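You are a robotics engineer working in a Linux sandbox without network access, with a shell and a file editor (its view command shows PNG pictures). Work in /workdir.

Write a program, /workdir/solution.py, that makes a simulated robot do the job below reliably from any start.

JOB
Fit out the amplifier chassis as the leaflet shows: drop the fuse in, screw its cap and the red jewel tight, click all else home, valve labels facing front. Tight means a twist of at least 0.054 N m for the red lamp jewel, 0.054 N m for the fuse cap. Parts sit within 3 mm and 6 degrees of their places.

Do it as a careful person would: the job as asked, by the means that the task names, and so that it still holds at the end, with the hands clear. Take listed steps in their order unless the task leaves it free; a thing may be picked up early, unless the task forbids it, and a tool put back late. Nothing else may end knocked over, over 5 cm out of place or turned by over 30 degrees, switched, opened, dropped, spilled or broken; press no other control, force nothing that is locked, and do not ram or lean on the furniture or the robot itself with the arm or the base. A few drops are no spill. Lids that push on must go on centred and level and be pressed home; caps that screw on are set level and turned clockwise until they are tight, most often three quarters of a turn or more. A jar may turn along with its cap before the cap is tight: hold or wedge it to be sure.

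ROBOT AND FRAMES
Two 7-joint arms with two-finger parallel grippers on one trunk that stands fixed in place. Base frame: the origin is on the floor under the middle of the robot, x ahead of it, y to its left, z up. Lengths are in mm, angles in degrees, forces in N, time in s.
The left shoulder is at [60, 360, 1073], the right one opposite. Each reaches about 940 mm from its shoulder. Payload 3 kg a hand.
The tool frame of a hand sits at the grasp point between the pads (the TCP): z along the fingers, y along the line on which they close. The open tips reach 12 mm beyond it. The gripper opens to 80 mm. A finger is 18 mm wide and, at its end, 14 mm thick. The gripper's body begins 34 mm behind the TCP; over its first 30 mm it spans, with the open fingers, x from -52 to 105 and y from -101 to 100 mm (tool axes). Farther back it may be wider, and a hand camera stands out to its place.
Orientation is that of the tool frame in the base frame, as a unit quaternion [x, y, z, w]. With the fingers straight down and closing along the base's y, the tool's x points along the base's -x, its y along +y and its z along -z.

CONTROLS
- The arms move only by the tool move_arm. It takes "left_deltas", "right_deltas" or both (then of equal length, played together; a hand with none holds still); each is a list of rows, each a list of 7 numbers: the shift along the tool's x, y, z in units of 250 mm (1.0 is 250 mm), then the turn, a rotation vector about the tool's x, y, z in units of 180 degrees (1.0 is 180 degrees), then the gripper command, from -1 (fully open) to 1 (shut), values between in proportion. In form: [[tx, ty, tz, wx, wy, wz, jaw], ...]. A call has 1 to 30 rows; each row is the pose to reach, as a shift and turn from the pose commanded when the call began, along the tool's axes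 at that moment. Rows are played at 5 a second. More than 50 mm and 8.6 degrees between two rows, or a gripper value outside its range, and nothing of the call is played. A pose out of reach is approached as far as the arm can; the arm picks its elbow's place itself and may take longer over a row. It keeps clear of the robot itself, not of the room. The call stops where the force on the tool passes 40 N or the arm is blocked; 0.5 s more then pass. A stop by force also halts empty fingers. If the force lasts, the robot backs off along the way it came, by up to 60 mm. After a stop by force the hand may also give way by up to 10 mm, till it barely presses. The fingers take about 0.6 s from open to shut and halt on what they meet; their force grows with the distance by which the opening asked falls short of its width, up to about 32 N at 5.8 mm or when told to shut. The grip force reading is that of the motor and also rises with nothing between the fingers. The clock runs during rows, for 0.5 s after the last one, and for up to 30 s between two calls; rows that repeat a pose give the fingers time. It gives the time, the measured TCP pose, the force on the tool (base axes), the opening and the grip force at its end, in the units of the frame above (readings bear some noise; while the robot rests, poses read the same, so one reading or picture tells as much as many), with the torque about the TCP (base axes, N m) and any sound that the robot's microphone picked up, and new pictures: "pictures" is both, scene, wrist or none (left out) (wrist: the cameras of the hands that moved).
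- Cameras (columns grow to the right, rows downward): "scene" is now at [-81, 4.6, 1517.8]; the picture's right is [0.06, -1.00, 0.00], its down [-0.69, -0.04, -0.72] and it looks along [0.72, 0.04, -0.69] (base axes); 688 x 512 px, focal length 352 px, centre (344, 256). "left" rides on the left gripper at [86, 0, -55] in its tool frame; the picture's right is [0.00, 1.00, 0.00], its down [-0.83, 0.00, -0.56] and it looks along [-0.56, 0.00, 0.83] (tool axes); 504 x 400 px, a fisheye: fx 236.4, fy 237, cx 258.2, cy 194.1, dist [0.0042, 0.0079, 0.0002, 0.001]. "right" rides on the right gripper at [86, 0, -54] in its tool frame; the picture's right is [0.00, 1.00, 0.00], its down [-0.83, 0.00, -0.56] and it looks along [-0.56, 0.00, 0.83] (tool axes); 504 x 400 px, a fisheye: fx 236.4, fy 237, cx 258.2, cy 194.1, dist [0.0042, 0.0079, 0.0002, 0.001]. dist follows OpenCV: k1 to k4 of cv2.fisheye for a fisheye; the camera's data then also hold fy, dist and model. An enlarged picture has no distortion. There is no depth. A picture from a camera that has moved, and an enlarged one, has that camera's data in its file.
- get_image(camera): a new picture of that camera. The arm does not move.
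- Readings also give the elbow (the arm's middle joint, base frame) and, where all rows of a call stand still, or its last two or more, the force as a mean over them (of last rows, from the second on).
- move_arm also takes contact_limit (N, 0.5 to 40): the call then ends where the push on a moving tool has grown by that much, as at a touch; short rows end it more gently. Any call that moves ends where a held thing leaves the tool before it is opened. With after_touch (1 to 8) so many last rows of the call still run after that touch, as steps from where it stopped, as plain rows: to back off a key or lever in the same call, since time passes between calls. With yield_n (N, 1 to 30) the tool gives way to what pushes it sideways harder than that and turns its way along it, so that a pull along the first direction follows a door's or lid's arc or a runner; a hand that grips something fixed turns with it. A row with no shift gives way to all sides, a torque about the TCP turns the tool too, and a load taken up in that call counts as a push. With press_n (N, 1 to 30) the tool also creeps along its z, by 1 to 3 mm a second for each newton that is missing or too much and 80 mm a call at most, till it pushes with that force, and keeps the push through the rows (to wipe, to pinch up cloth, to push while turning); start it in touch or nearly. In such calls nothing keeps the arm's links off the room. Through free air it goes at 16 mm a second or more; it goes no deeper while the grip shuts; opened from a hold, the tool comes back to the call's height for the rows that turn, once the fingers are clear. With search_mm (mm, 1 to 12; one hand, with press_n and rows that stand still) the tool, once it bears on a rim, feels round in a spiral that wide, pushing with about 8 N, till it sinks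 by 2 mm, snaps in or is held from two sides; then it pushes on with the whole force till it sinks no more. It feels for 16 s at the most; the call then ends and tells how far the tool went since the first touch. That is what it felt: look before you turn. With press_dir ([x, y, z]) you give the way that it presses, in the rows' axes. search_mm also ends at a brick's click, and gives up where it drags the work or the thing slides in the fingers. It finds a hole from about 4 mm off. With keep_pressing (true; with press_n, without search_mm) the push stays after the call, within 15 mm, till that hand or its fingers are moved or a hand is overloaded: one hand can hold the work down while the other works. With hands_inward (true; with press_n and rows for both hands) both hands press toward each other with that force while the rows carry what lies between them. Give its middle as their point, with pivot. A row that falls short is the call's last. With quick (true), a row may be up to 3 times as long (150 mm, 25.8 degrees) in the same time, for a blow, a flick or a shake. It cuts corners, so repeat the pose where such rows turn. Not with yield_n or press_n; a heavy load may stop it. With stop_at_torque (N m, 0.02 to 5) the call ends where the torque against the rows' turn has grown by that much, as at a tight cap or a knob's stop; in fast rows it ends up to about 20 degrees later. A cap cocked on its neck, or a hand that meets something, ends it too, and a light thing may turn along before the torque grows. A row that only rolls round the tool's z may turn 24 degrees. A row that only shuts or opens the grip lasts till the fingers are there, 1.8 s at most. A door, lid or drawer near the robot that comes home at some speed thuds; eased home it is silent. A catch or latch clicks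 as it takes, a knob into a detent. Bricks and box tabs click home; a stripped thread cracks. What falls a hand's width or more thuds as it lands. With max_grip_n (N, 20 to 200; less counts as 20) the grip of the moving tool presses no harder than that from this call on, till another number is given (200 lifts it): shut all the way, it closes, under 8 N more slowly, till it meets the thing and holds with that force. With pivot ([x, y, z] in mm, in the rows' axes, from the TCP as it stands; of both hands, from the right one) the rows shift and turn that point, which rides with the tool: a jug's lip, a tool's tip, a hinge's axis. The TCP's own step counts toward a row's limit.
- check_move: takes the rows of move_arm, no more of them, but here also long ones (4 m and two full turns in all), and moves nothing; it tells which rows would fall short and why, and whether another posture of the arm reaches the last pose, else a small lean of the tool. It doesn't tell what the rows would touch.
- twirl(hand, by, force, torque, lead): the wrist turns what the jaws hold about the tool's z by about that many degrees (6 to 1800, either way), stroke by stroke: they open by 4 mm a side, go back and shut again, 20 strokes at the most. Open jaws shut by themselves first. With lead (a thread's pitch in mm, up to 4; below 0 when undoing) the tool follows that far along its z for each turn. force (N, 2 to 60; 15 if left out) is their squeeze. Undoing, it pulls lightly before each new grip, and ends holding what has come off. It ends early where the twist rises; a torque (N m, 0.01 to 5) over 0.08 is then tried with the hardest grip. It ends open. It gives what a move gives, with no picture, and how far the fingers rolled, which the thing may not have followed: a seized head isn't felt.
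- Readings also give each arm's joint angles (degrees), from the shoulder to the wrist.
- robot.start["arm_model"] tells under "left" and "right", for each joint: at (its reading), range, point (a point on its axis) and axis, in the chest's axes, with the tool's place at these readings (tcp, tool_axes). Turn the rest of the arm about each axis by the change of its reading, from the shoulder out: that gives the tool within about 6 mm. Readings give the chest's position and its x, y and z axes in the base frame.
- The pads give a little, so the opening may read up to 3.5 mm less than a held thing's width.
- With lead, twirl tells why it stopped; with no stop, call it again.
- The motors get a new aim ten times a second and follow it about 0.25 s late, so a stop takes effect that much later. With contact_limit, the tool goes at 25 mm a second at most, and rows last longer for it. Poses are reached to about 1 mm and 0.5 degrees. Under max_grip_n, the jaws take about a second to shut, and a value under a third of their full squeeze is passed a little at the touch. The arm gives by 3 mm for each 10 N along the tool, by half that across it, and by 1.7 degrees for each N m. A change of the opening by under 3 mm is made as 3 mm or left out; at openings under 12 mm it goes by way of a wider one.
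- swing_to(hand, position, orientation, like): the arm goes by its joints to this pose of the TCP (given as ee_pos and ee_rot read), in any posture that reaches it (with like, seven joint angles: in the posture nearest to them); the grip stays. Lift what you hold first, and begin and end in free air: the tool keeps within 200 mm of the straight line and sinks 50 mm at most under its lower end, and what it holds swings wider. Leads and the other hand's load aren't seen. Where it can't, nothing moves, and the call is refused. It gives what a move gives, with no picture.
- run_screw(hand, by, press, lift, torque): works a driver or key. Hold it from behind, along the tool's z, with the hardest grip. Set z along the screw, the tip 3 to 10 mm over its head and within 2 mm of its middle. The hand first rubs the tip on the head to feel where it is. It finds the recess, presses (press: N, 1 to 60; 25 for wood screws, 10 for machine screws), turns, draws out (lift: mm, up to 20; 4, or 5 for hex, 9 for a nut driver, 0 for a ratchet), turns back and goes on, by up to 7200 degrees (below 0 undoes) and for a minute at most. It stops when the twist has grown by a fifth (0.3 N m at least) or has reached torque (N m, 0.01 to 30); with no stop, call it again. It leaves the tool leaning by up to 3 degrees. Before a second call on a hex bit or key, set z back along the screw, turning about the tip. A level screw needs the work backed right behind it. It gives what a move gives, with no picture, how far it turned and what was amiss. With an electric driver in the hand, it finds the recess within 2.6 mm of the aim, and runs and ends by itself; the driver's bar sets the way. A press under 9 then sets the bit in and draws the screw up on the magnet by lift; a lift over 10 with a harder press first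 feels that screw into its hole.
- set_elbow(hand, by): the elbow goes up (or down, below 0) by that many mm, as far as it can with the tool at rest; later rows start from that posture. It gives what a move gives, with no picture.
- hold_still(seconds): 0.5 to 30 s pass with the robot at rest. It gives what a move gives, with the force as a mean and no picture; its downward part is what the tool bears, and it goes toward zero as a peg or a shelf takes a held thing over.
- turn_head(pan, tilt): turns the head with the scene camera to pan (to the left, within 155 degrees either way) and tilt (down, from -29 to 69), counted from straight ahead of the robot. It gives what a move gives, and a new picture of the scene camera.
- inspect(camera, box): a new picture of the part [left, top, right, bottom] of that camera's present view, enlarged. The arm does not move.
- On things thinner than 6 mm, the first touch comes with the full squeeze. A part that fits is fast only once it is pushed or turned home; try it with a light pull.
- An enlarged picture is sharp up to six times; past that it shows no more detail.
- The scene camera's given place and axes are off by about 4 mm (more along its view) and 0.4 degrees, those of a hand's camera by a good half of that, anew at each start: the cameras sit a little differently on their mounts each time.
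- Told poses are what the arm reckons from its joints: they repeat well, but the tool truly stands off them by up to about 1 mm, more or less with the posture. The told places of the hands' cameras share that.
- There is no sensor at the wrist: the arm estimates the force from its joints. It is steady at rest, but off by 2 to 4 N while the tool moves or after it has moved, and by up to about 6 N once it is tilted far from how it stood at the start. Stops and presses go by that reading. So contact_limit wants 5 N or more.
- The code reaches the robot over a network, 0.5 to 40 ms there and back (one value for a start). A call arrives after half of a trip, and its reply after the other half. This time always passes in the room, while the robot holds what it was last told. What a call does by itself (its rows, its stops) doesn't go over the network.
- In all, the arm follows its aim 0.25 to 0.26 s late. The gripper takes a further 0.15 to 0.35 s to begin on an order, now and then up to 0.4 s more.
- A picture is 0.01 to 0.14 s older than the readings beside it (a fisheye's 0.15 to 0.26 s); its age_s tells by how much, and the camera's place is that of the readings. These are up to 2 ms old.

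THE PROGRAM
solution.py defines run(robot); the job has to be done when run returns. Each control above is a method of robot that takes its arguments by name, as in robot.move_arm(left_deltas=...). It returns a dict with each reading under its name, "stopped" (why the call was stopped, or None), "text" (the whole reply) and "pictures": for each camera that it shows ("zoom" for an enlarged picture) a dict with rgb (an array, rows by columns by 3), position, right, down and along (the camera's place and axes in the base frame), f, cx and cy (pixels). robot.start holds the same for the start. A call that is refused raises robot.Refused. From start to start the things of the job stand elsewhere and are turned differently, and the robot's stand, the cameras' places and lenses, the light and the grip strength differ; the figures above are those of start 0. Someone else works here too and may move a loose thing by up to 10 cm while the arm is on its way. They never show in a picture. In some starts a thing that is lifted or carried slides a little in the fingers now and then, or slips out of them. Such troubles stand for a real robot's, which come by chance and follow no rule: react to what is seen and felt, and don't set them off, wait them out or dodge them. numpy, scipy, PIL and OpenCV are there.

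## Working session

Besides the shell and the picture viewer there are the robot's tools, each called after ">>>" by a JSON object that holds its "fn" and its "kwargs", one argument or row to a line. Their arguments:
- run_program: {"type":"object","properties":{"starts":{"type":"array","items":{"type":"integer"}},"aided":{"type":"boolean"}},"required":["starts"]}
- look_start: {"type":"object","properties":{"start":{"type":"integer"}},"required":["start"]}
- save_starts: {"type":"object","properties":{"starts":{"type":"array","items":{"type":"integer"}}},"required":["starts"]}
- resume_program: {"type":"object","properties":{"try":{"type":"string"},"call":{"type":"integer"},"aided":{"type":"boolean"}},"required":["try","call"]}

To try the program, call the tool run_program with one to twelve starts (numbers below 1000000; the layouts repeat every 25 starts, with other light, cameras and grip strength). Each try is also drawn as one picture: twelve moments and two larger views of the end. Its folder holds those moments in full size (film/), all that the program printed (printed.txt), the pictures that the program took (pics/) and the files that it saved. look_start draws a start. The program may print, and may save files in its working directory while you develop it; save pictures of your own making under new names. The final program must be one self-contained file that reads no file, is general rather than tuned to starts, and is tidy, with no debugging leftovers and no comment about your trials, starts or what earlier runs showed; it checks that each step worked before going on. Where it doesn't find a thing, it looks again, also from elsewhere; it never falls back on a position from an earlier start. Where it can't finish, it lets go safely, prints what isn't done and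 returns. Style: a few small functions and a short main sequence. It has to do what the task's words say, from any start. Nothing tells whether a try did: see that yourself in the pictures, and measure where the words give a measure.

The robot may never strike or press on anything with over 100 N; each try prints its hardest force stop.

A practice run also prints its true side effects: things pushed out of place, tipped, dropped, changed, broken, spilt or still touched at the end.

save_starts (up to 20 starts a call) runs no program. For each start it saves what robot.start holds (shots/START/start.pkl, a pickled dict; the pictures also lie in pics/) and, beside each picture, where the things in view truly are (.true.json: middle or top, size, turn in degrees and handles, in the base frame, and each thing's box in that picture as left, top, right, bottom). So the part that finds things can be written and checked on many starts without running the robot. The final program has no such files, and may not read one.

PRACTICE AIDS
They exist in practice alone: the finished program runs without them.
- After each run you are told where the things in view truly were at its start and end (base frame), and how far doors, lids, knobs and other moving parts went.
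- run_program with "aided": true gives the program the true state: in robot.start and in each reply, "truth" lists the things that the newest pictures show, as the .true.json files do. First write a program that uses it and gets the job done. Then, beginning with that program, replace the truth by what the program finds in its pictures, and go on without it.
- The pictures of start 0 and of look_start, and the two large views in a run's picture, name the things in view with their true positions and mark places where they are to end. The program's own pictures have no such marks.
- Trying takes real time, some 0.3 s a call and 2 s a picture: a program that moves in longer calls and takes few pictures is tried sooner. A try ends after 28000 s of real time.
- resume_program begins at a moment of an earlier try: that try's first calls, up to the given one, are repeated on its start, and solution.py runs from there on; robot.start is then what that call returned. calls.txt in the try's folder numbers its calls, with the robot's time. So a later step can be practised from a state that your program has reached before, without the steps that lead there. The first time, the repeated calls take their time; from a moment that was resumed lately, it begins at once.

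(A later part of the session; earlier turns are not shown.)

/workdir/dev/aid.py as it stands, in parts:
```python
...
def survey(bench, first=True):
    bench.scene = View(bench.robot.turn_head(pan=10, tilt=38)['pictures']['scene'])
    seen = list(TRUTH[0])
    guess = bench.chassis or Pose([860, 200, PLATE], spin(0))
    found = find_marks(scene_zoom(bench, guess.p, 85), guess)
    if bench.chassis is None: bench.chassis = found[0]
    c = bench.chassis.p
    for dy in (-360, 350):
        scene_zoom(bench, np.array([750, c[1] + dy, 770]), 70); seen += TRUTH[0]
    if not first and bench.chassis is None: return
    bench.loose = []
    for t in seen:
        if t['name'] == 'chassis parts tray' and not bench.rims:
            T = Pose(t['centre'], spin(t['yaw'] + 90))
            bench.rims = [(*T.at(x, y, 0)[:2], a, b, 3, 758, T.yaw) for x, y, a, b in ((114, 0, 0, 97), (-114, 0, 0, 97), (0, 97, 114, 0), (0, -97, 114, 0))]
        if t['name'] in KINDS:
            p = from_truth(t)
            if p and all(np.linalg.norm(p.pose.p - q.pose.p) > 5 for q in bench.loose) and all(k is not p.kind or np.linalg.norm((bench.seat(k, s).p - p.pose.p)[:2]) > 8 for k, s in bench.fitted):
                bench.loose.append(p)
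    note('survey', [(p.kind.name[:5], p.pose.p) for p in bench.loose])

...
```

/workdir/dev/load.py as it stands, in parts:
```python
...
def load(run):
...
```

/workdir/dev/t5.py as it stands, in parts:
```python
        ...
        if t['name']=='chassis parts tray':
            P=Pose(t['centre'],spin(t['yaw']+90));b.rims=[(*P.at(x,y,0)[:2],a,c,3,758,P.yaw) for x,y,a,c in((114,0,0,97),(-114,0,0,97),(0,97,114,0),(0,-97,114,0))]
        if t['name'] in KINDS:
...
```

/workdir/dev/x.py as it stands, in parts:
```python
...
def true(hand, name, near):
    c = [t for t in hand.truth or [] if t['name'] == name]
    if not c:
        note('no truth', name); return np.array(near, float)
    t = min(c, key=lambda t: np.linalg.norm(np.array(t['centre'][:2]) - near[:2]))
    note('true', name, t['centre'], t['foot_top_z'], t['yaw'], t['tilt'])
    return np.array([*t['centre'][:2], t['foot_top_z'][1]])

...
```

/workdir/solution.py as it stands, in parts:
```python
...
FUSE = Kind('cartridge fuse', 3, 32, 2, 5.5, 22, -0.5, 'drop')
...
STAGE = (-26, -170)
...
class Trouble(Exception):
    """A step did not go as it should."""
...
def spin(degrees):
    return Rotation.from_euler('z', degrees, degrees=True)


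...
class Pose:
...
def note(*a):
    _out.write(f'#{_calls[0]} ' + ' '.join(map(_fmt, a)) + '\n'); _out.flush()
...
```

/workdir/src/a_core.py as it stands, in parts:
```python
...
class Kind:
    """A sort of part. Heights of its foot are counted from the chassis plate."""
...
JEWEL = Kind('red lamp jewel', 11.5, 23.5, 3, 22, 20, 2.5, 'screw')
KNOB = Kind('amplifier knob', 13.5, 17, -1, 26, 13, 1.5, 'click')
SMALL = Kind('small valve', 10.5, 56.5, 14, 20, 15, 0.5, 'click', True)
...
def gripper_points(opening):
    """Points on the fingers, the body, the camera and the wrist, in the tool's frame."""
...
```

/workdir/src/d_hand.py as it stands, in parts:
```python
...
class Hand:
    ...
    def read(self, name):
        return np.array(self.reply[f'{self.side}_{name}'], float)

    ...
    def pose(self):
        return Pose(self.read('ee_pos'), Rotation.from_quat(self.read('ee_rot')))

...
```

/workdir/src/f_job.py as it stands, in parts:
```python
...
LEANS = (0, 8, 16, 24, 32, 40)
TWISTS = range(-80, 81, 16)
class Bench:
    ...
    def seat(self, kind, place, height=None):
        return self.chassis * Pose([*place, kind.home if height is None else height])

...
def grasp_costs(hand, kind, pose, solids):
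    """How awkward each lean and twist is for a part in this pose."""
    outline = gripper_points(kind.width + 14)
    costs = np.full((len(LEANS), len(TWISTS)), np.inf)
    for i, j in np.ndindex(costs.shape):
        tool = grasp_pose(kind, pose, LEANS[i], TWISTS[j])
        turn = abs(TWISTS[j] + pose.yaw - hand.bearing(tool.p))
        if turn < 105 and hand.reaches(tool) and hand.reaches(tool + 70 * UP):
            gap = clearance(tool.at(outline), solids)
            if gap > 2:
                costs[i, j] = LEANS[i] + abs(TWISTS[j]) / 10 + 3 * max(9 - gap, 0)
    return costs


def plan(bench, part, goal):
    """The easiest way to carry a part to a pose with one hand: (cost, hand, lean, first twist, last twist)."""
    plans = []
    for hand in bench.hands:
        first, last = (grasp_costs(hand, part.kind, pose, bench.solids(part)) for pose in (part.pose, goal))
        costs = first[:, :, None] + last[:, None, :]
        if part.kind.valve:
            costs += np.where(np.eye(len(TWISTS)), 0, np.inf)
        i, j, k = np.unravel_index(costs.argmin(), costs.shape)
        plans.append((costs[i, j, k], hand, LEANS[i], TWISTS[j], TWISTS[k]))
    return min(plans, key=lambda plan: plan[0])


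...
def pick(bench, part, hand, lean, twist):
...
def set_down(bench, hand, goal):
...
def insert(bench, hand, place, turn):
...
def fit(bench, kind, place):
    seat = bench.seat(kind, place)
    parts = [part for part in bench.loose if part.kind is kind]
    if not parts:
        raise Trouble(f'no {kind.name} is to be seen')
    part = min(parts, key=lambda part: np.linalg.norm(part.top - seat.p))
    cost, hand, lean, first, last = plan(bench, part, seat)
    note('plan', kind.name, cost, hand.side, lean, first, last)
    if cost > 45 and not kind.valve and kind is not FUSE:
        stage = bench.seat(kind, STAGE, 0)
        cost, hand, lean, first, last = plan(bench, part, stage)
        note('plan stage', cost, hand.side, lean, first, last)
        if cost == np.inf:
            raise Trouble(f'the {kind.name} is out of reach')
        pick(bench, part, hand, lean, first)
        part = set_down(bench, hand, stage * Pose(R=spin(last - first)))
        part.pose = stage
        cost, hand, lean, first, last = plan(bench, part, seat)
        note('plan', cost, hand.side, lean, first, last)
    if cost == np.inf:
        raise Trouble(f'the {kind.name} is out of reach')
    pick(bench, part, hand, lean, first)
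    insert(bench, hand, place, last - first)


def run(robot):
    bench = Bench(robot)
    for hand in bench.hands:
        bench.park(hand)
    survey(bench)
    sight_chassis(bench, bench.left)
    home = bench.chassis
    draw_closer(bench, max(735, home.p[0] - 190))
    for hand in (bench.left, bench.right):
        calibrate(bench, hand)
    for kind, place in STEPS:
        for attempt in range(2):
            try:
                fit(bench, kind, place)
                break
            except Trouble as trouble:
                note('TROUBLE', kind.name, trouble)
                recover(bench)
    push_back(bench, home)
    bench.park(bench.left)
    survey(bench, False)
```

```bash
cd /workdir && ls shots/0 shots/0/pics start0/pics runs/ && ls runs/019_start16 | head -30 && python3 -c "
import json
j=json.load(open('shots/6/pics/000_scene.true.json'))
for t in (j if isinstance(j,list) else j['things']): print(t)
" | cut -c1-260
```

```text
runs/:
003_start0
004_start0
004_start12
004_start6
005_start12
006_start7
007_start7
008_start7
009_start7
010_start16
011_start16
012_start16
013_start16
014_start16
015_start16
016_start16
017_start16
018_start16
019_start16

shots/0:
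pics
start.pkl

shots/0/pics:
000_left.json
000_left.png
000_left.true.json
000_right.json
000_right.png
000_right.true.json
000_scene.json
000_scene.png
000_scene.true.json

start0/pics:
000_left.json
000_left.png
000_right.json
000_right.png
000_scene.json
000_scene.png
calls.txt
film
film.png
log.pkl
notes.txt
pics
printed.txt
solution.py
{'name': 'small valve', 'centre': [646.0, 627.0, 776.0], 'size': [21.0, 20.0, 56.0], 'yaw': -90.0, 'tilt': 0, 'foot_top_z': [748.0, 804.0], 'box': [237, 270, 244, 281]}
{'name': 'small valve', 'centre': [646.0, 565.0, 776.0], 'size': [21.0, 20.0, 56.0], 'yaw': -90.0, 'tilt': 0, 'foot_top_z': [748.0, 804.0], 'box': [250, 272, 257, 283]}
{'name': 'small valve', 'centre': [646.0, 503.0, 776.0], 'size': [21.0, 20.0, 56.0], 'yaw': -90.0, 'tilt': 0, 'foot_top_z': [748.0, 804.0], 'box': [264, 275, 270, 285]}
{'name': 'black based valve', 'centre': [731.0, 626.0, 802.0], 'size': [33.0, 32.0, 108.0], 'yaw': -90.0, 'tilt': 0, 'foot_top_z': [748.0, 856.0], 'box': [243, 248, 254, 268]}
{'name': 'black based valve', 'centre': [731.0, 564.0, 802.0], 'size': [33.0, 32.0, 108.0], 'yaw': -90.0, 'tilt': 0, 'foot_top_z': [748.0, 856.0], 'box': [256, 250, 267, 270]}
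{'name': 'rectifier valve', 'centre': [731.0, 502.0, 808.0], 'size': [44.0, 43.0, 121.0], 'yaw': -90.0, 'tilt': 0, 'foot_top_z': [748.0, 869.0], 'box': [268, 249, 280, 272]}
{'name': 'screening can', 'centre': [698.0, -51.0, 776.0], 'size': [29.0, 29.0, 60.0], 'yaw': -90.0, 'tilt': 0, 'foot_top_z': [746.0, 806.0], 'box': [397, 284, 406, 299]}
{'name': 'screening can', 'centre': [905.0, -119.0, 755.0], 'size': [29.0, 29.0, 60.0], 'yaw': 98.0, 'tilt': 90, 'foot_top_z': [740.0, 769.0], 'box': [410, 262, 425, 269]}
{'name': 'screening can', 'centre': [698.0, -179.0, 776.0], 'size': [29.0, 29.0, 60.0], 'yaw': -90.0, 'tilt': 0, 'foot_top_z': [746.0, 806.0], 'box': [429, 288, 440, 304]}
{'name': 'blue smoothing capacitor', 'centre': [765.0, -75.0, 777.0], 'size': [35.0, 35.0, 63.0], 'yaw': -90.0, 'tilt': 0, 'foot_top_z': [746.0, 809.0], 'box': [403, 272, 413, 289]}
{'name': 'blue smoothing capacitor', 'centre': [765.0, -155.0, 777.0], 'size': [35.0, 35.0, 63.0], 'yaw': -90.0, 'tilt': 0, 'foot_top_z': [746.0, 809.0], 'box': [422, 275, 433, 291]}
{'name': 'amplifier knob', 'centre': [605.0, -47.0, 754.0], 'size': [27.0, 27.0, 17.0], 'yaw': -90.0, 'tilt': 0, 'foot_top_z': [746.0, 763.0], 'box': [395, 308, 402, 317]}
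{'name': 'amplifier knob', 'centre': [650.0, -93.0, 754.0], 'size': [27.0, 27.0, 17.0], 'yaw': -90.0, 'tilt': 0, 'foot_top_z': [746.0, 763.0], 'box': [407, 302, 415, 309]}
{'name': 'red lamp jewel', 'centre': [602.0, -119.0, 758.0], 'size': [23.0, 23.0, 24.0], 'yaw': -90.0, 'tilt': 0, 'foot_top_z': [746.0, 769.0], 'box': [415, 312, 421, 320]}
{'name': 'fuse cap', 'centre': [650.0, -145.0, 758.0], 'size': [21.0, 21.0, 24.0], 'yaw': -90.0, 'tilt': 0, 'foot_top_z': [746.0, 770.0], 'box': [422, 303, 428, 311]}
{'name': 'chassis parts tray', 'centre': [690.0, -115.0, 749.0], 'size': [200.0, 235.0, 18.0], 'yaw': -90.0, 'tilt': 0, 'foot_top_z': [740.0, 758.0], 'box': [389, 276, 445, 329]}
```

View /workdir/start0/pics/000_scene.png

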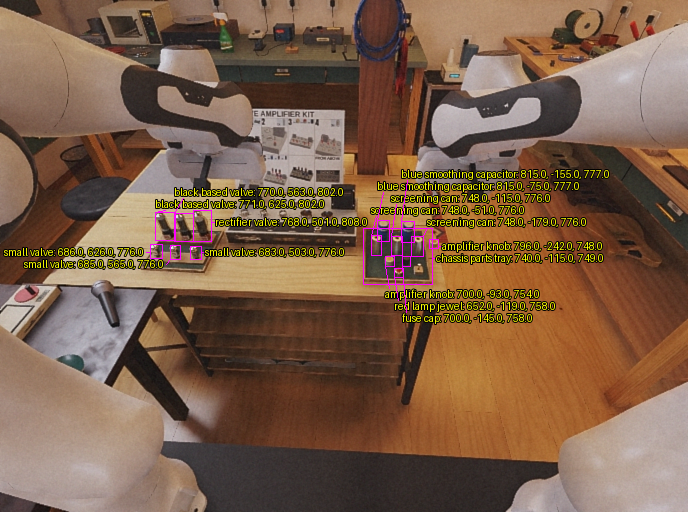

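```bash
cd /workdir && python3 - <<'E'
import re
def sub(f,a,b):
    s=open(f).read(); assert a in s,(f,a); open(f,'w').write(s.replace(a,b))
sub('src/a_core.py',"KNOB = Kind('amplifier knob', 13.5, 17, -1, 26,","KNOB = Kind('amplifier knob', 13.5, 17, -3.5, 26,")
sub('dev/aid.py',"a, b, 3, 758, T.yaw)","a, b, 3, 752, T.yaw)")
sub('dev/t5.py',"a,c,3,758,P.yaw","a,c,3,752,P.yaw")
sub('src/f_job.py',"""    outline = gripper_points(kind.width + 14)
    costs =""","""    outline = gripper_points(kind.width + 14)
    solids = solids[np.hypot(*(solids[:, :2] - pose.p[:2]).T) > 5]
    costs =""")
sub('src/f_job.py',"""            if gap > 2:
                costs[i, j] = LEANS[i] + abs(TWISTS[j]) / 10 + 3 * max(9 - gap, 0)""","""            if gap > 1:
                costs[i, j] = LEANS[i] + abs(TWISTS[j]) / 10 + 2 * max(7 - gap, 0)""")
E
cat > dev/build.sh <<'E'
#!/bin/bash
cd /workdir
cat src/a_core.py src/b_view.py src/d_hand.py src/f_job.py dev/aid.py dev/tail.py > solution.py
E
chmod +x dev/build.sh; dev/build.sh; python3 dev/t5.py
```

```text
2 1 cartr:0r0/0/0 fuse :21r8/0/0 red l:0r0/0/0 ampli:11l0/16/0 ampli:32l16/0/0 small:0l0/0/0 small:0l0/0/0 small:0l0/0/0 scree:32l16/0/0 scree:66l32/-16/0>0r0/0/0>0l0/0/0 scree:infl0/-80/-80>0r0/0/0>0l0/0/0 blue :35r16/32/0 blue :0r0/0/0 recti:17l8/0/0 black:7l0/0/0 black:0l0/0/0
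5 1 cartr:0r0/0/0 fuse :21r8/0/0 red l:0r0/0/0 ampli:12l0/-32/0 ampli:59l24/-32/0>29r8/0/0>3l0/0/0 small:0l0/0/0 small:0l0/0/0 small:0l0/0/0 scree:53r24/16/32>5r0/32/0>0l0/0/0 scree:infl0/-80/-80>0r0/0/0>0l0/0/0 scree:infl0/-80/-80>0r0/0/0>0l0/0/0 blue :22r8/48/16 blue :16r8/0/0 recti:17l8/0/0 black:7l0/0/0 black:0l0/0/0
9 1 cartr:0r0/0/0 fuse :21r8/0/0 red l:0l0/0/0 ampli:2l0/16/0 ampli:26l8/0/0 small:0l0/0/0 small:0l0/0/0 small:0l0/0/0 scree:18l8/-16/0 scree:50l24/-16/0>0r0/0/0>0l0/0/0 scree:infl0/-80/-80>0r0/0/0>0l0/0/0 blue :21r8/32/16 blue :0r0/0/0 recti:17l8/0/0 black:7l0/0/0 black:0l0/0/0
16 1 cartr:0r0/0/0 fuse :21r8/0/0 red l:0r0/0/0 ampli:28l8/-16/0 ampli:infl0/-80/-80>29r8/0/0>3l0/0/0 small:0l0/0/0 small:0l0/0/0 small:0l0/0/0 scree:69r32/32/16>6r0/64/0>0l0/0/0 scree:infl0/-80/-80>0r0/0/0>0l0/0/0 scree:infl0/-80/-80>0r0/0/0>0l0/0/0 blue :34r16/16/0 blue :32r16/0/0 recti:0l0/0/0 black:7l0/0/0 black:0l0/0/0
17 2 cartr:0r0/0/0 fuse :21r8/0/0 red l:0r0/0/0 ampli:65r24/48/16>12r0/0/0>3l0/0/0 ampli:infl0/-80/-80>29r8/0/0>3l0/0/0 small:0l0/0/0 small:0l0/0/0 small:0l0/0/0 scree:74r32/64/32>22r8/64/0>0l0/0/0 scree:infl0/-80/-80>0r0/0/0>0l0/0/0 scree:infl0/-80/-80>0r0/0/0>0l0/0/0 blue :50r24/16/0>50r24/16/0>0l0/0/0 blue :48r24/0/0>48r24/0/0>0l0/0/0 recti:0l0/0/0 black:7l0/0/0 black:16l8/0/0
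18 1 cartr:0l0/0/0 fuse :21l8/0/0 red l:0l0/0/0 ampli:11l0/16/0 ampli:26l8/0/0 small:0l0/0/0 small:0l0/0/0 small:0l0/0/0 scree:0l0/0/0 scree:0l0/0/0 scree:32l16/0/0 blue :38l16/-64/0 blue :35r16/0/32 recti:0l0/0/0 black:7l0/0/0 black:16l8/0/0
13 1 cartr:0r0/0/0 fuse :21l8/0/0 red l:0l0/0/0 ampli:9l0/0/0 ampli:26l8/0/0 small:0l0/0/0 small:0l0/0/0 small:6l0/-32/-32 scree:2l0/-16/0 scree:19l8/-32/0 scree:53l24/-32/16>0r0/0/0>0l0/0/0 blue :34r16/16/0 blue :0r0/0/0 recti:1l0/0/0 black:7l0/0/0 black:0l0/0/0
```

```bash
cd /workdir && python3 - <<'E'
s=open('src/f_job.py').read()
a=s.index("    cost, hand, lean, first, last = plan(bench, part, seat)\n    note('plan', kind.name")
b=s.index("def run(robot):")
s=s[:a]+'''    stage = bench.seat(kind, STAGE, 0)
    direct, onto, onward = (plan(bench, part, *way) for way in ((part.pose, seat), (part.pose, stage), (stage, seat)))
    if onto[0] + onward[0] + 25 < direct[0] and not kind.valve and kind is not FUSE:
        cost, hand, lean, first, last = onto
        note('plan stage', kind.name, cost, hand.side, lean, first, last)
        pick(bench, part, hand, lean, first)
        part = set_down(bench, hand, stage * Pose(R=spin(last - first)))
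        part.pose = stage
        direct = onward
    cost, hand, lean, first, last = direct
    note('plan', kind.name, cost, hand.side, lean, first, last)
    if cost == np.inf:
        raise Trouble(f'the {kind.name} is out of reach')
    pick(bench, part, hand, lean, first)
    insert(bench, hand, place, last - first)


'''+s[b:]
s=s.replace("def plan(bench, part, goal):","def plan(bench, part, start, goal):").replace("for pose in (part.pose, goal))","for pose in (start, goal))")
open('src/f_job.py','w').write(s)
E
dev/build.sh; python3 -c "import ast;ast.parse(open('solution.py').read())"
```

```text
(no output)
```

>>> {"fn": "run_program", "kwargs": {
  "starts": [2,17],
  "aided": true
}}

```text
start 2: the program ran to its end; ended at 1209 s after 678 calls; force stops 0; side effects: none; picture: runs/020_start2/film.png
truly, at the start (base frame, mm): small valve middle [702.0, 571.0, 776.0], turned -90.0 degrees; small valve middle [701.0, 509.0, 776.0], turned -90.0 degrees; small valve middle [701.0, 447.0, 776.0], turned -90.0 degrees; black based valve middle [787.0, 571.0, 802.0], turned -90.0 degrees; black based valve middle [786.0, 509.0, 802.0], turned -90.0 degrees; rectifier valve middle [786.0, 447.0, 808.0], turned -90.0 degrees; screening can middle [735.0, -114.0, 776.0], turned -90.0 degrees; screening can middle [735.0, -178.0, 776.0], turned -90.0 degrees; screening can middle [735.0, -242.0, 776.0], turned -90.0 degrees; blue smoothing capacitor middle [802.0, -139.0, 777.0], turned -90.0 degrees; blue smoothing capacitor middle [802.0, -219.0, 777.0], turned -90.0 degrees; amplifier knob middle [642.0, -110.0, 754.0], turned -90.0 degrees; amplifier knob middle [687.0, -156.0, 754.0], turned -90.0 degrees; red lamp jewel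 middle [639.0, -182.0, 758.0], turned -90.0 degrees; fuse cap middle [687.0, -208.0, 758.0], turned -90.0 degrees; chassis parts tray middle [727.0, -178.0, 749.0], turned -90.0 degrees
truly, at the end (base frame, mm): small valve middle [852.0, 336.0, 824.0], turned -90.0 degrees; small valve middle [853.0, 272.0, 827.0], turned -83.0 degrees; small valve middle [852.0, 208.0, 828.0], turned -87.0 degrees; black based valve middle [926.0, 250.0, 850.0], turned -91.0 degrees; black based valve middle [925.0, 177.0, 854.0], turned -89.0 degrees; rectifier valve middle [925.0, 101.0, 856.0], turned -91.0 degrees; screening can middle [851.0, 207.0, 829.0], turned -108.0 degrees; screening can middle [852.0, 271.0, 827.0], turned -90.0 degrees; screening can middle [852.0, 336.0, 828.0], turned -93.0 degrees; blue smoothing capacitor middle [851.0, 129.0, 829.0], turned -91.0 degrees; blue smoothing capacitor middle [846.0, 58.0, 827.0], turned -89.0 degrees; amplifier knob middle [791.0, 236.0, 806.0], turned -107.0 degrees; amplifier knob middle [792.0, 303.0, 806.0], turned -91.0 degrees; red lamp jewel middle [787.0, 83.0, 810.0], turned -85.0 degrees; fuse cap middle [794.0, 0.0, 821.0], turned 93.0 degrees; hand microphone middle [484.0, 619.0, 774.0], turned 94.0 degrees

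start 17: the program crashed; ended at 1318 s after 792 calls; force stops 2, the hardest at 43 N; side effects: kit chassis was pushed out of place; picture: runs/020_start17/film.png
truly, at the start (base frame, mm): small valve middle [741.0, 579.0, 776.0], turned -94.0 degrees; small valve middle [736.0, 517.0, 776.0], turned -94.0 degrees; small valve middle [731.0, 455.0, 776.0], turned -94.0 degrees; black based valve middle [826.0, 572.0, 802.0], turned -94.0 degrees; black based valve middle [821.0, 511.0, 802.0], turned -94.0 degrees; rectifier valve middle [816.0, 449.0, 808.0], turned -94.0 degrees; screening can middle [819.0, -108.0, 776.0], turned -89.0 degrees; screening can middle [820.0, -172.0, 776.0], turned -89.0 degrees; screening can middle [821.0, -236.0, 776.0], turned -89.0 degrees; blue smoothing capacitor middle [887.0, -132.0, 777.0], turned -89.0 degrees; blue smoothing capacitor middle [888.0, -212.0, 777.0], turned -89.0 degrees; amplifier knob middle [726.0, -105.0, 754.0], turned -89.0 degrees; amplifier knob middle [772.0, -151.0, 754.0], turned -89.0 degrees; red lamp jewel middle [724.0, -177.0, 758.0], turned -89.0 degrees; fuse cap middle [772.0, -203.0, 758.0], turned -89.0 degrees; chassis parts tray middle [812.0, -172.0, 749.0], turned -89.0 degrees
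truly, at the end (base frame, mm): small valve middle [725.0, 337.0, 824.0], turned -89.0 degrees; small valve middle [726.0, 272.0, 825.0], turned -87.0 degrees; small valve middle [727.0, 207.0, 824.0], turned -89.0 degrees; black based valve middle [801.0, 252.0, 854.0], turned -85.0 degrees; black based valve middle [801.0, 180.0, 854.0], turned -83.0 degrees; rectifier valve middle [804.0, 104.0, 860.0], turned -94.0 degrees; screening can middle [727.0, 207.0, 828.0], turned -152.0 degrees; screening can middle [726.0, 272.0, 828.0], turned -87.0 degrees; screening can middle [725.0, 337.0, 828.0], turned -90.0 degrees; blue smoothing capacitor middle [728.0, 129.0, 827.0], turned -104.0 degrees; blue smoothing capacitor middle [725.0, 59.0, 827.0], turned -88.0 degrees; amplifier knob middle [667.0, 236.0, 806.0], turned -87.0 degrees; amplifier knob middle [666.0, 303.0, 806.0], turned -86.0 degrees; red lamp jewel middle [666.0, 83.0, 810.0], turned -133.0 degrees; fuse cap middle [674.0, 0.0, 819.0], turned -86.0 degrees; amplifier chassis middle [740.0, 169.0, 803.0], turned -89.0 degrees
Traceback (most recent call last):
  File "solution.py", line 728, in run
    try: _run(_Spy(robot))
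         ~~~~^^^^^^^^^^^^^
  File "solution.py", line 611, in run
    push_back(bench, home)
    ~~~~~~~~~^^^^^^^^^^^^^
  File "solution.py", line 458, in push_back
    hand.move(end, 6, rest=2)
    ~~~~~~~~~^^^^^^^^^^^^^^^^
  File "solution.py", line 272, in move
    touched = self.play([way.share(s) for s in shares + [1] * (rest * last)], **options)
  File "solution.py", line 261, in play
    raise Trouble(stopped)
<run_path>.Trouble: stopped in row 8 (left hand): the force on the tool passed its limit at 43 N (the readings are from after the stop); the commanded pose is now the measured one
```

```bash
cd /workdir; cut -c1-230 runs/020_start2/notes.txt
```

```text
#14 survey ((small [702 571 748]) (small [701 509 748]) (small [701 447 748]) (black [787 571 748]) (black [786 509 748]) (recti [786 447 748]) (scree [735 -114 746]) (scree [735 -178 746]) (scree [735 -242 746]) (blue  [802 -139 
#19 chassis [866.8 169.2 795.5] 0.02
#23 pulled 40.28 [20.2 -4.2 -2.1]
#28 chassis [830.3 172.9 795.5] 4.70
#34 pulled 61.99 [16.9 12.3 -0.7]
#40 chassis [801.5 165.6 795.5] -2.08
#48 pulled 59.25 [17.5 -4.6 -5]
#55 chassis [749.4 174.3 795.5] 4.98
#62    > move_arm stopped in row 11 (left hand): the held thing left the tool
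#66 chassis [729.6 167.5 795.5] 0.13
#77 calibrated left 3 [2.8 0.4 1.1 -0.1 0.1 -0 3.4 1.1 0.1] res 0.44 [733 168.6 795.5] 0.22
#90 calibrated right 3 [1.1 -0.3 -2.6 0 -0.2 -0.3 -0.4 0.1 -0.1] res 0.37 [732.6 168.7 795.5] 0.11
#90 plan cartridge fuse 0.00 right 0 0 0
#102 grip cartridge fuse right 0 0 [5.3] [0.8 0.1 -0.6]
#106 held  [0 -0.3 0.2] 0 0.00
#111 touch cartridge fuse [-0 0.4 8.6]
#111 in cartridge fuse [-0 0.4 8.6] [3.1 2.5 -0.4] [5.3]
#114 done cartridge fuse [0.1 -0.6 0] 0 0.00
#114 plan fuse cap 21.10 right 8 0 0
#124 grip fuse cap right 8 0 [20.2] [-0.2 -1 -0.2]
#127 held  [0.2 0.3 0.1] 0 0.00
#130 touch fuse cap [-0.3 -0.2 3.2]
#130 in fuse cap [-0.3 -0.2 3.2] [2.2 -0.2 -0.3] [20.2]
#133 done fuse cap [0.1 0.4 3] 0 -0.00
#140    > twirl fingers rolled: 511.0 | strokes: 9
#140 twirl [-0 -0.3 -1.6]
#141    > twirl fingers rolled: 2.0 | strokes: 5 | stopped: the arm has no room for the strokes
#141 twirl [0.2 0.2 -1.8]
#142    > twirl fingers rolled: 2.0 | strokes: 5 | stopped: the arm has no room for the strokes
#142 twirl [0.1 0 -1.9]
#144 done fuse cap [0.1 0.4 2] 0 0.00
#144 plan red lamp jewel 0.00 right 0 0 0
#151 grip red lamp jewel right 0 0 [21.8] [0.9 0.7 -0.4]
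#158 held  [-0.2 0.3 -0.1] 0 -0.00
#163 touch red lamp jewel [0.2 -0.3 3.2]
#163 in red lamp jewel [0.2 -0.3 3.2] [0.7 1.3 -0.8] [21.8]
#166 done red lamp jewel [0.3 0.4 3.2] 0 -0.00
#173    > twirl fingers rolled: 990.0 | strokes: 7
#173 twirl [0.3 0.2 -2.2]
#174    > twirl fingers rolled: 64.0 | strokes: 3 | stopped: the twist at the wrist rose to the torque asked for
#174 twirl [-0 0.1 -2.5]
#176 done red lamp jewel [0.3 0.4 0.2] 0 0.00
#176 plan amplifier knob 5.60 left 0 16 0
#195 grip amplifier knob left 0 16 [25.2] [0.9 1.1 -0.2]
#203 held  [0 -0.3 -0.1] 0 0.00
#207 touch amplifier knob [-0.1 0.1 1]
#208    > move_arm the left tool went since the first touch: [-0.2, 0.3, -1.1] | heard: snap | stopped in row 6 (left hand): it sank and bears again, or is held from two sides
#208 in amplifier knob [0.3 0.1 -0.2] [-1 -0.7 -2] [25.2]
#211 done amplifier knob [0.6 0.4 0.5] 0 -0.00
#211 plan amplifier knob 32.00 left 16 0 0
#225 grip amplifier knob left 16 0 [25.8] [0.8 0 -2.5]
#233 held  [-0.3 1.1 0.3] 0 -0.00
#238 touch amplifier knob [0.1 -0.4 1]
#239    > move_arm the left tool went since the first touch: [0.3, -0.3, -1.1] | heard: snap | stopped in row 6 (left hand): it sank and bears again, or is held from two sides
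#239 in amplifier knob [0.3 -0.9 0] [-0.9 -0.8 -1.7] [25.8]
#242 done amplifier knob [0.7 0.4 0.5] 0 -0.00
#242 plan small valve 0.00 left 0 0 0
#251 grip small valve left 0 0 [19.9] [-1.2 -0.6 -1.1]
#257 held  [0.4 0.4 0.1] 1 -0.23
#262 touch small valve [-0.3 -0.8 6.1]
#263    > move_arm the left tool went since the first touch: [0.8, 0.3, -2.4]
#263 NO SNAP
#263 in small valve [0.8 0.3 2.9] [-4.9 4.4 8.6] [19.9]
#266 done small valve [0.5 0.3 3.8] 2 2.89
#266 plan small valve 0.00 left 0 0 0
#276 grip small valve left 0 0 [19.9] [-0.1 -0.9 -1.6]
#282 held  [0.3 0.4 -0.1] 0 0.00
#287 touch small valve [1 -0.4 6]
#288    > move_arm the left tool went since the first touch: [1.1, 0.3, -1.2]
#288 NO SNAP
#288 in small valve [1.3 0.3 3.9] [-5.5 1.2 7.2] [19.6]
#291 done small valve [1.6 0.3 6.8] 2 6.89
#291 plan small valve 0.00 left 0 0 0
#302 grip small valve left 0 0 [19.9] [0.3 0.4 -2]
#308 held  [-0.3 -0.2 -0.4] 0 -0.11
#313 touch small valve [0.8 0.1 5.9]
#314    > move_arm the left tool went since the first touch: [0.4, 0.2, -5.4] | heard: snap | stopped in row 6 (left hand): it sank and bears again, or is held from two sides
#314 in small valve [0.6 0.1 -0.2] [-0.6 0.8 1.9] [19.9]
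#317 done small valve [0.8 0.3 -0.2] 0 -0.11
#317 plan stage screening can 1.60 right 0 16 0
#332 grip screening can right 0 16 [28.6] [1.7 1.4 -0.4]
#338 held  [0.3 -0.9 0.2] 1 0.00
#342 plan screening can 0.00 left 0 0 0
#360 grip screening can left 0 0 [28.3] [0.6 0.8 -2.3]
#365 held  [-0.3 -0.1 0.1] 0 -0.00
#370 touch screening can [0.4 0.3 1]
#371    > move_arm the left tool went since the first touch: [-0.6, 2.8, 0.0]
#371 NO SNAP
#371 in screening can [0.1 2.8 1] [-4.5 -9.2 6.5] [28.3]
#374 done screening can [0.5 1.3 1] 1 -0.00
#374 plan stage screening can 0.00 right 0 0 0
#391 grip screening can right 0 0 [28.8] [0.6 -1 -1.5]
#396 held  [0.1 -0.6 -0.7] 0 0.00
#400 plan screening can 0.00 left 0 0 0
#414 grip screening can left 0 0 [29.4] [1.5 0.9 -1.2]
#421 held  [-0.7 -0.6 0.1] 0 0.00
#426 touch screening can [1.1 0.1 2.8]
#427    > move_arm the left tool went since the first touch: [1.0, 1.3, -2.7] | heard: snap | stopped in row 6 (left hand): it sank and bears again, or is held from two sides
#427 in screening can [1.7 1.1 0.1] [-3.6 0 2.2] [29.4]
#430 done screening can [0.6 0.3 0] 1 -0.00
#430 plan stage screening can 0.00 right 0 0 0
#445 grip screening can right 0 0 [29.4] [1.4 -0.6 -1.6]
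#450 held  [0.1 0.3 0.1] 0 0.00
#454 plan screening can 0.00 left 0 0 0
#472 grip screening can left 0 0 [29.4] [0.4 -0.2 -1]
#479 held  [0.6 -0.5 -0.3] 0 0.00
#484 touch screening can [0.2 0.4 1.1]
#485    > move_arm the left tool went since the first touch: [0.0, 2.0, -0.3]
#485 NO SNAP
#485 in screening can [0.4 2.1 0.7] [-7.7 -9.5 8.5] [29.4]
#488 done screening can [0.8 -0.7 1] 0 -0.00
#488 plan stage blue smoothing capacitor 4.44 right 0 0 0
#505 grip blue smoothing capacitor right 0 0 [35] [0.6 0.7 -1.6]
#512 held  [-0.2 -0.4 0.3] 0 -0.00
#516 plan blue smoothing capacitor 0.00 left 0 0 0
#534 grip blue smoothing capacitor left 0 0 [35] [-0.9 0 -0.6]
#540 held  [-0.5 1 -0.6] 0 -0.00
#543 touch blue smoothing capacitor [0.4 0.1 6.5]
#544    > move_arm the left tool went since the first touch: [1.2, 1.9, -3.3] | stopped in row 6 (left hand): it sank and bears again, or is held from two sides
#544 NO SNAP
#544 in blue smoothing capacitor [1.8 1.8 1.9] [-1.4 0.6 -1.5] [35]
#547 done blue smoothing capacitor [1.4 1.3 1.8] 3 -0.00
#547 plan blue smoothing capacitor 0.00 right 0 0 0
#564 grip blue smoothing capacitor right 0 0 [35] [-0.7 -0.1 -0.7]
#572 held  [0.5 -0.3 -0.3] 0 -0.00
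#575 touch blue smoothing capacitor [-0.2 0.4 6.1]
#576    > move_arm the right tool went since the first touch: [-0.1, -0.3, -6.2] | heard: snap | stopped in row 6 (right hand): it sank and bears again, or is held from two sides
#576 in blue smoothing capacitor [-0.2 0.1 -0.6] [0.9 0.3 -0.2] [35]
#579 done blue smoothing capacitor [0.2 0.3 -0.2] 0 0.00
#579 plan rectifier valve 0.61 left 0 0 0
#594 grip rectifier valve left 0 0 [36.4] [-0.5 -0.6 0.8]
#601 held  [0.3 0.1 0.5] 1 -0.23
#606 touch rectifier valve [0.1 -0.2 9.6]
#607    > move_arm the left tool went since the first touch: [2.0, -0.6, -9.9] | heard: snap | stopped in row 6 (left hand): it sank and bears again, or is held from two sides
#607 in rectifier valve [2.2 -0.3 -0.6] [-2.4 -1.5 0] [36.4]
#610 done rectifier valve [1.3 -0.8 -0.5] 1 -0.11
#610 plan black based valve 7.00 left 0 0 0
#620 grip black based valve left 0 0 [30.5] [-0.6 -0.6 -0.5]
#628 held  [0.8 -0.3 0.1] 0 -0.00
#632 touch black based valve [-0.5 -0.1 6.1]
#633    > move_arm the left tool went since the first touch: [0.6, 0.6, -2.9]
#633 NO SNAP
#633 in black based valve [0.6 0.3 2.5] [-3.6 -3.5 8.1] [30.2]
#636 done black based valve [0.5 0.2 3.8] 0 0.89
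#636 plan black based valve 0.00 left 0 0 0
#648 grip black based valve left 0 0 [30.5] [0.3 0.9 0]
#655 held  [-0.4 0.5 -0.3] 0 -0.11
#658 touch black based valve [0.5 -0.4 9.8]
#659    > move_arm the left tool went since the first touch: [1.5, 0.4, -9.9] | heard: snap | stopped in row 6 (left hand): it sank and bears again, or is held from two sides
#659 in black based valve [1.7 0.3 -0.5] [-3.2 -1 1.5] [30.5]
#662 done black based valve [0.6 0.2 -0.2] 1 -0.11
#668 pushed [-25.2 -1.6 -1.8] [-8.5 -0.9 -1.4]
#678 survey ()
#678 real time 1840.93 cpu 12.46
```

View /workdir/runs/020_start2/film.png

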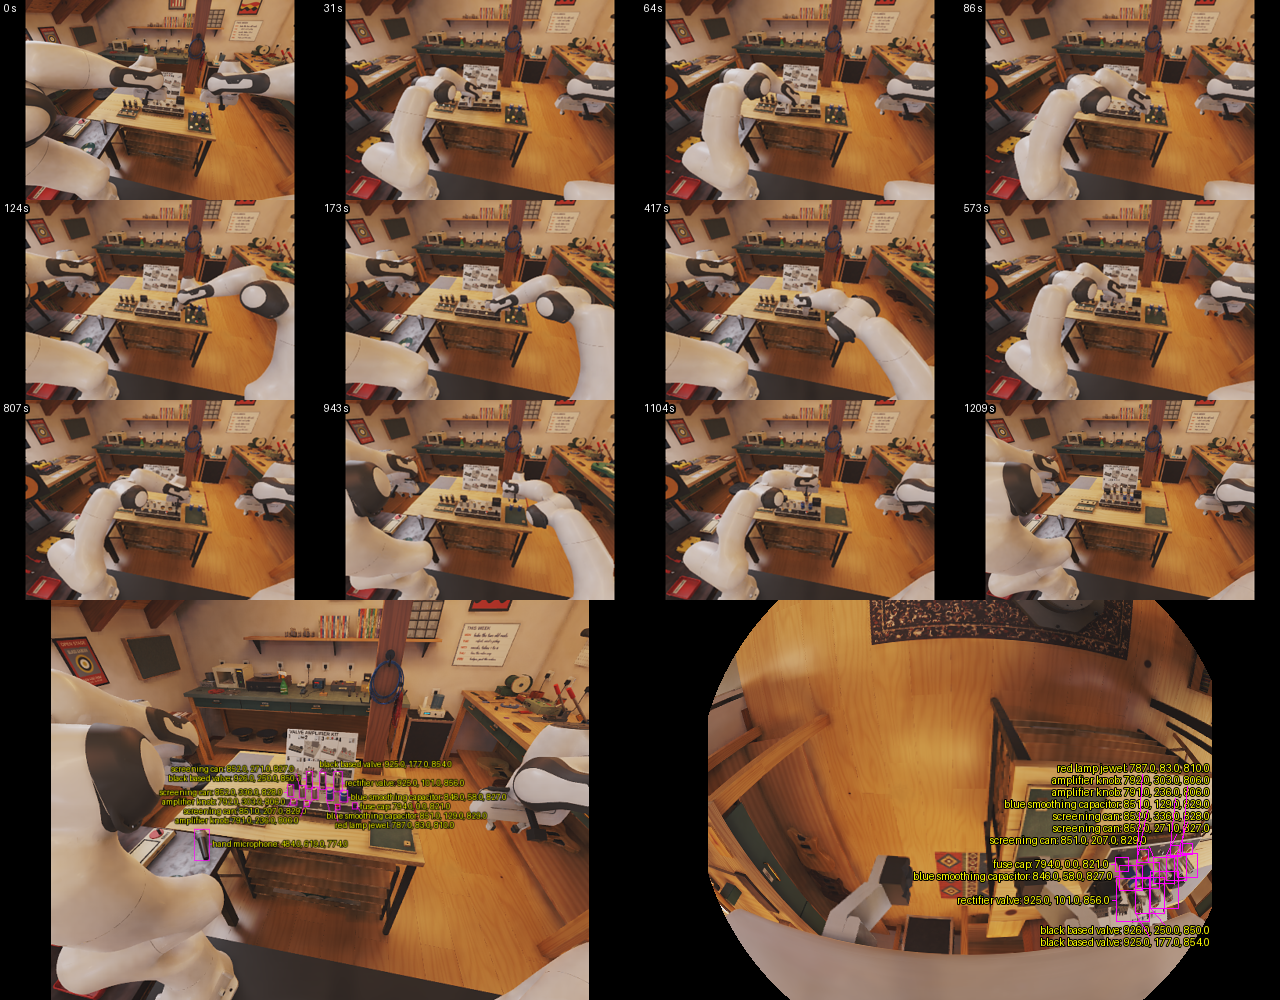

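```bash
cd /workdir && cut -c1-200 runs/020_start17/notes.txt | grep -v " plan \| in " 
```

```text
#15 survey ((small [741 579 748]) (small [736 517 748]) (small [731 455 748]) (black [826 572 748]) (black [821 511 748]) (recti [816 449 748]) (scree [819 -108 746]) (scree [820 -172 746]) (scree [82
#19 chassis [919.8 168.5 795.5] 0.16
#26 pulled 39.06 [21.1 -3 0.8]
#33 chassis [888.3 170.8 795.5] 4.15
#47 chassis [875.5 167.6 795.5] 1.09
#53 pulled 30.66 [19.3 -3.9 -0.2]
#60 chassis [851.2 170 795.5] 4.29
#73 chassis [838.2 167.4 795.5] 1.26
#81 pulled 29.14 [19.2 -3.5 -1.8]
#88 chassis [814.6 169.8 795.5] 4.39
#100 chassis [802.7 167.2 795.5] 1.42
#108 pulled 27.76 [18.7 -3.1 -1.8]
#115 chassis [781 169.7 795.5] 4.07
#129 chassis [770.3 167.4 795.5] 1.32
#137 pulled 28.60 [19.2 -2.2 -0.7]
#142 chassis [748.7 170.7 795.5] 4.11
#154 chassis [736.1 166.3 795.5] 1.00
#163 calibrated left 3 [1.4 -2.5 -2.1 -0.1 0 0.1 0.7 3.5 0] res 0.42 [736.7 169.8 795.5] 1.01
#179 calibrated right 3 [0.4 0.2 3.8 -0 -0.1 0.1 -0.6 -0.4 0.1] res 0.42 [736.1 169.4 795.5] 1.15
#188 grip cartridge fuse right 0 0 [5.3] [-0.5 -1.5 0.2]
#194 held  [-0.4 0.7 -0] 0 0.00
#198 touch cartridge fuse [0.4 0.1 7.9]
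#201 done cartridge fuse [-0.5 -0.1 0] 0 0.00
#209 grip fuse cap right 8 0 [20.1] [1.2 -1.1 1.5]
#215 held  [-0.2 -0.8 -0.3] 1 0.00
#220 touch fuse cap [-0.3 0.7 3.3]
#223 done fuse cap [-0.5 -0.1 3] 0 -0.00
#226    > twirl fingers rolled: 817.0 | strokes: 7
#226 twirl [-0.6 -0.6 -0.6]
#227    > twirl stopped: the force on the tool passed its limit at 40 N (the readings are from after the stop) | fingers rolled: 190.0 | strokes: 2
#227 twirl [-0.6 -0.7 -1.1]
#228    > twirl fingers rolled: 22.0 | strokes: 2 | stopped: the twist at the wrist rose to the torque asked for
#228 twirl [-1 -0.5 -1.3]
#230 done fuse cap [-0.5 -0.1 0] 0 0.00
#234 TROUBLE red lamp jewel MOVED red lamp jewel [ 724.   -177.    757.75] {'name': 'red lamp jewel', 'centre': [722.0, -147.0, 758.0], 'size': [23.0, 23.0, 24.0], 'yaw': -90.0, 'tilt': 0, 'foot_top_z
#237 near ((screening can (819.00 -108.00 776.00) 0) (screening can (820.00 -172.00 776.00) 0) (screening can (821.00 -236.00 776.00) 0) (amplifier knob (726.00 -105.00 754.00) 0) (amplifier knob (772
#246 survey ((small [741 579 748]) (small [736 517 748]) (small [731 455 748]) (black [826 572 748]) (black [821 511 748]) (recti [816 449 748]) (scree [819 -108 746]) (scree [820 -172 746]) (scree [8
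#256 grip red lamp jewel right 0 48 [21.4] [-1.7 -1.9 -1.1]
#262 held  [-0.1 0.9 0.2] 0 -0.00
#265 touch red lamp jewel [-0.1 -0.4 2.8]
#268 done red lamp jewel [0.2 0.1 3.2] 0 -0.00
#275    > twirl fingers rolled: 980.0 | strokes: 6
#275 twirl [-0.4 0.2 -2.6]
#276    > twirl fingers rolled: 86.0 | strokes: 3 | stopped: the twist at the wrist rose to the torque asked for
#276 twirl [-0.1 0.5 -2.8]
#278 done red lamp jewel [0.2 0.1 0.2] 0 -0.00
#286 grip amplifier knob right 0 0 [25.8] [-0.8 -1.1 -0.4]
#292 held  [0.6 0.4 0.3] 0 0.00
#311 grip amplifier knob left 0 0 [25.8] [-1.4 -0.5 0.8]
#317 held  [0.9 -1.1 -0.2] 0 0.00
#322 touch amplifier knob [0 0.2 1.3]
#326 done amplifier knob [0.2 0 0.5] 0 0.00
#343 grip amplifier knob right 8 0 [25.8] [0.8 -0.9 0]
#350 held  [-0.6 -0.2 -0.4] 0 0.00
#371 grip amplifier knob left 0 0 [25.8] [-1 0.5 0.2]
#378 held  [0.7 0.3 -0.6] 0 0.00
#383 touch amplifier knob [-0.1 0 1.4]
#387 done amplifier knob [0.6 0 0.5] 0 0.00
#397 grip small valve left 0 0 [19.9] [-0.1 2.4 1]
#404 held  [0.8 -0.5 -0.8] 0 -0.16
#409 touch small valve [1.2 0.1 6.4]
#413 done small valve [0.6 -0.2 -0.2] 0 -0.15
#425 grip small valve left 0 0 [19.9] [-0.2 1 1.8]
#432 held  [0.2 -0.6 0.3] 1 0.07
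#437 touch small valve [0.7 -0.1 5.7]
#441 done small valve [-0.1 0.8 0.8] 3 1.85
#453 grip small valve left 0 0 [19.9] [-0.7 0.5 -0.3]
#459 held  [0 -0.3 0.2] 1 -0.27
#464 touch small valve [0.1 0.3 5.9]
#468 done small valve [1.2 -0.2 -0.2] 0 -0.15
#483 grip screening can right 8 64 [28.6] [-0.6 -2.1 2.2]
#490 held  [-0.1 -0.9 0.1] 1 0.00
#511 grip screening can left 0 0 [29.4] [-1.9 0.3 0]
#515 held  [-0 -1.1 -0.6] 0 -0.00
#520 touch screening can [-0.1 0.1 1.4]
#521    > move_arm the left tool went since the first touch: [2.0, 0.8, -0.4]
#521 NO SNAP
#524 done screening can [0.6 -0.2 1] 0 -0.00
#542 grip screening can right 0 0 [28.6] [-0.9 -1.8 1.4]
#549 held  [-0.5 0.5 -0.9] 0 0.00
#570 grip screening can left 0 0 [29.4] [-0.8 0.8 0.1]
#577 held  [0 -0.4 -0.6] 0 0.00
#581 touch screening can [0.5 -0.3 1.3]
#582    > move_arm the left tool went since the first touch: [1.2, 1.7, -0.3]
#582 NO SNAP
#585 done screening can [0.9 -0.2 1] 0 0.00
#601 grip screening can right 0 0 [29.4] [0.1 -0.1 0.7]
#607 held  [-0.7 0.9 0.5] 0 0.00
#627 grip screening can left 0 0 [28.6] [-2 0.5 -0.2]
#634 held  [-0.5 -0 0.1] 1 0.00
#639 touch screening can [0.7 -0 1.2]
#640    > move_arm the left tool went since the first touch: [1.5, -0.9, 0.2]
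#640 NO SNAP
#643 done screening can [0.2 -0.2 1] 0 -0.00
#657 grip blue smoothing capacitor right 24 16 [34.7] [1.5 -1.6 -0.1]
#665 held  [-0.6 0.3 -0.5] 0 0.00
#670 touch blue smoothing capacitor [0.4 -0.1 8.4]
#674 done blue smoothing capacitor [0.1 -0.2 -0.2] 0 -0.00
#684 grip blue smoothing capacitor right 24 0 [35] [0.3 -1 1.2]
#692 held  [-0.7 0.3 -0.6] 1 0.00
#697 touch blue smoothing capacitor [0.3 0.2 9]
#701 done blue smoothing capacitor [-0.3 -0.1 -0.2] 0 0.00
#718 grip rectifier valve left 0 0 [35.9] [-0.4 1.2 0.5]
#726 held SLID [-0.2 -0.7 -6] 0 -0.93
#731 touch rectifier valve [0.3 -0.6 17.4]
#732    > move_arm the left tool went since the first touch: [0.5, 0.1, 4.5]
#732 NO SNAP
#735 done rectifier valve [1.6 -0.7 3.5] 1 -5.15
#744 grip black based valve left 0 0 [30.3] [-1.7 1.6 -0.6]
#751 held  [-1.2 -1.3 -0.1] 0 -0.04
#756 touch black based valve [0.8 0.2 7.4]
#757    > move_arm the left tool went since the first touch: [0.2, 0.5, -0.6]
#757 NO SNAP
#760 done black based valve [0.1 -0.7 3.8] 0 5.85
#771 grip black based valve left 8 0 [30.3] [-1 0.9 -0.4]
#779 held  [-0.6 -0.2 -0.5] 1 0.06
#782 touch black based valve [0.2 -0.6 6.8]
#783    > move_arm the left tool went since the first touch: [0.7, 0.2, -0.6]
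#783 NO SNAP
#786 done black based valve [0.5 -0.7 3.8] 0 3.85
#792 real time 1980.50 cpu 14.90
```

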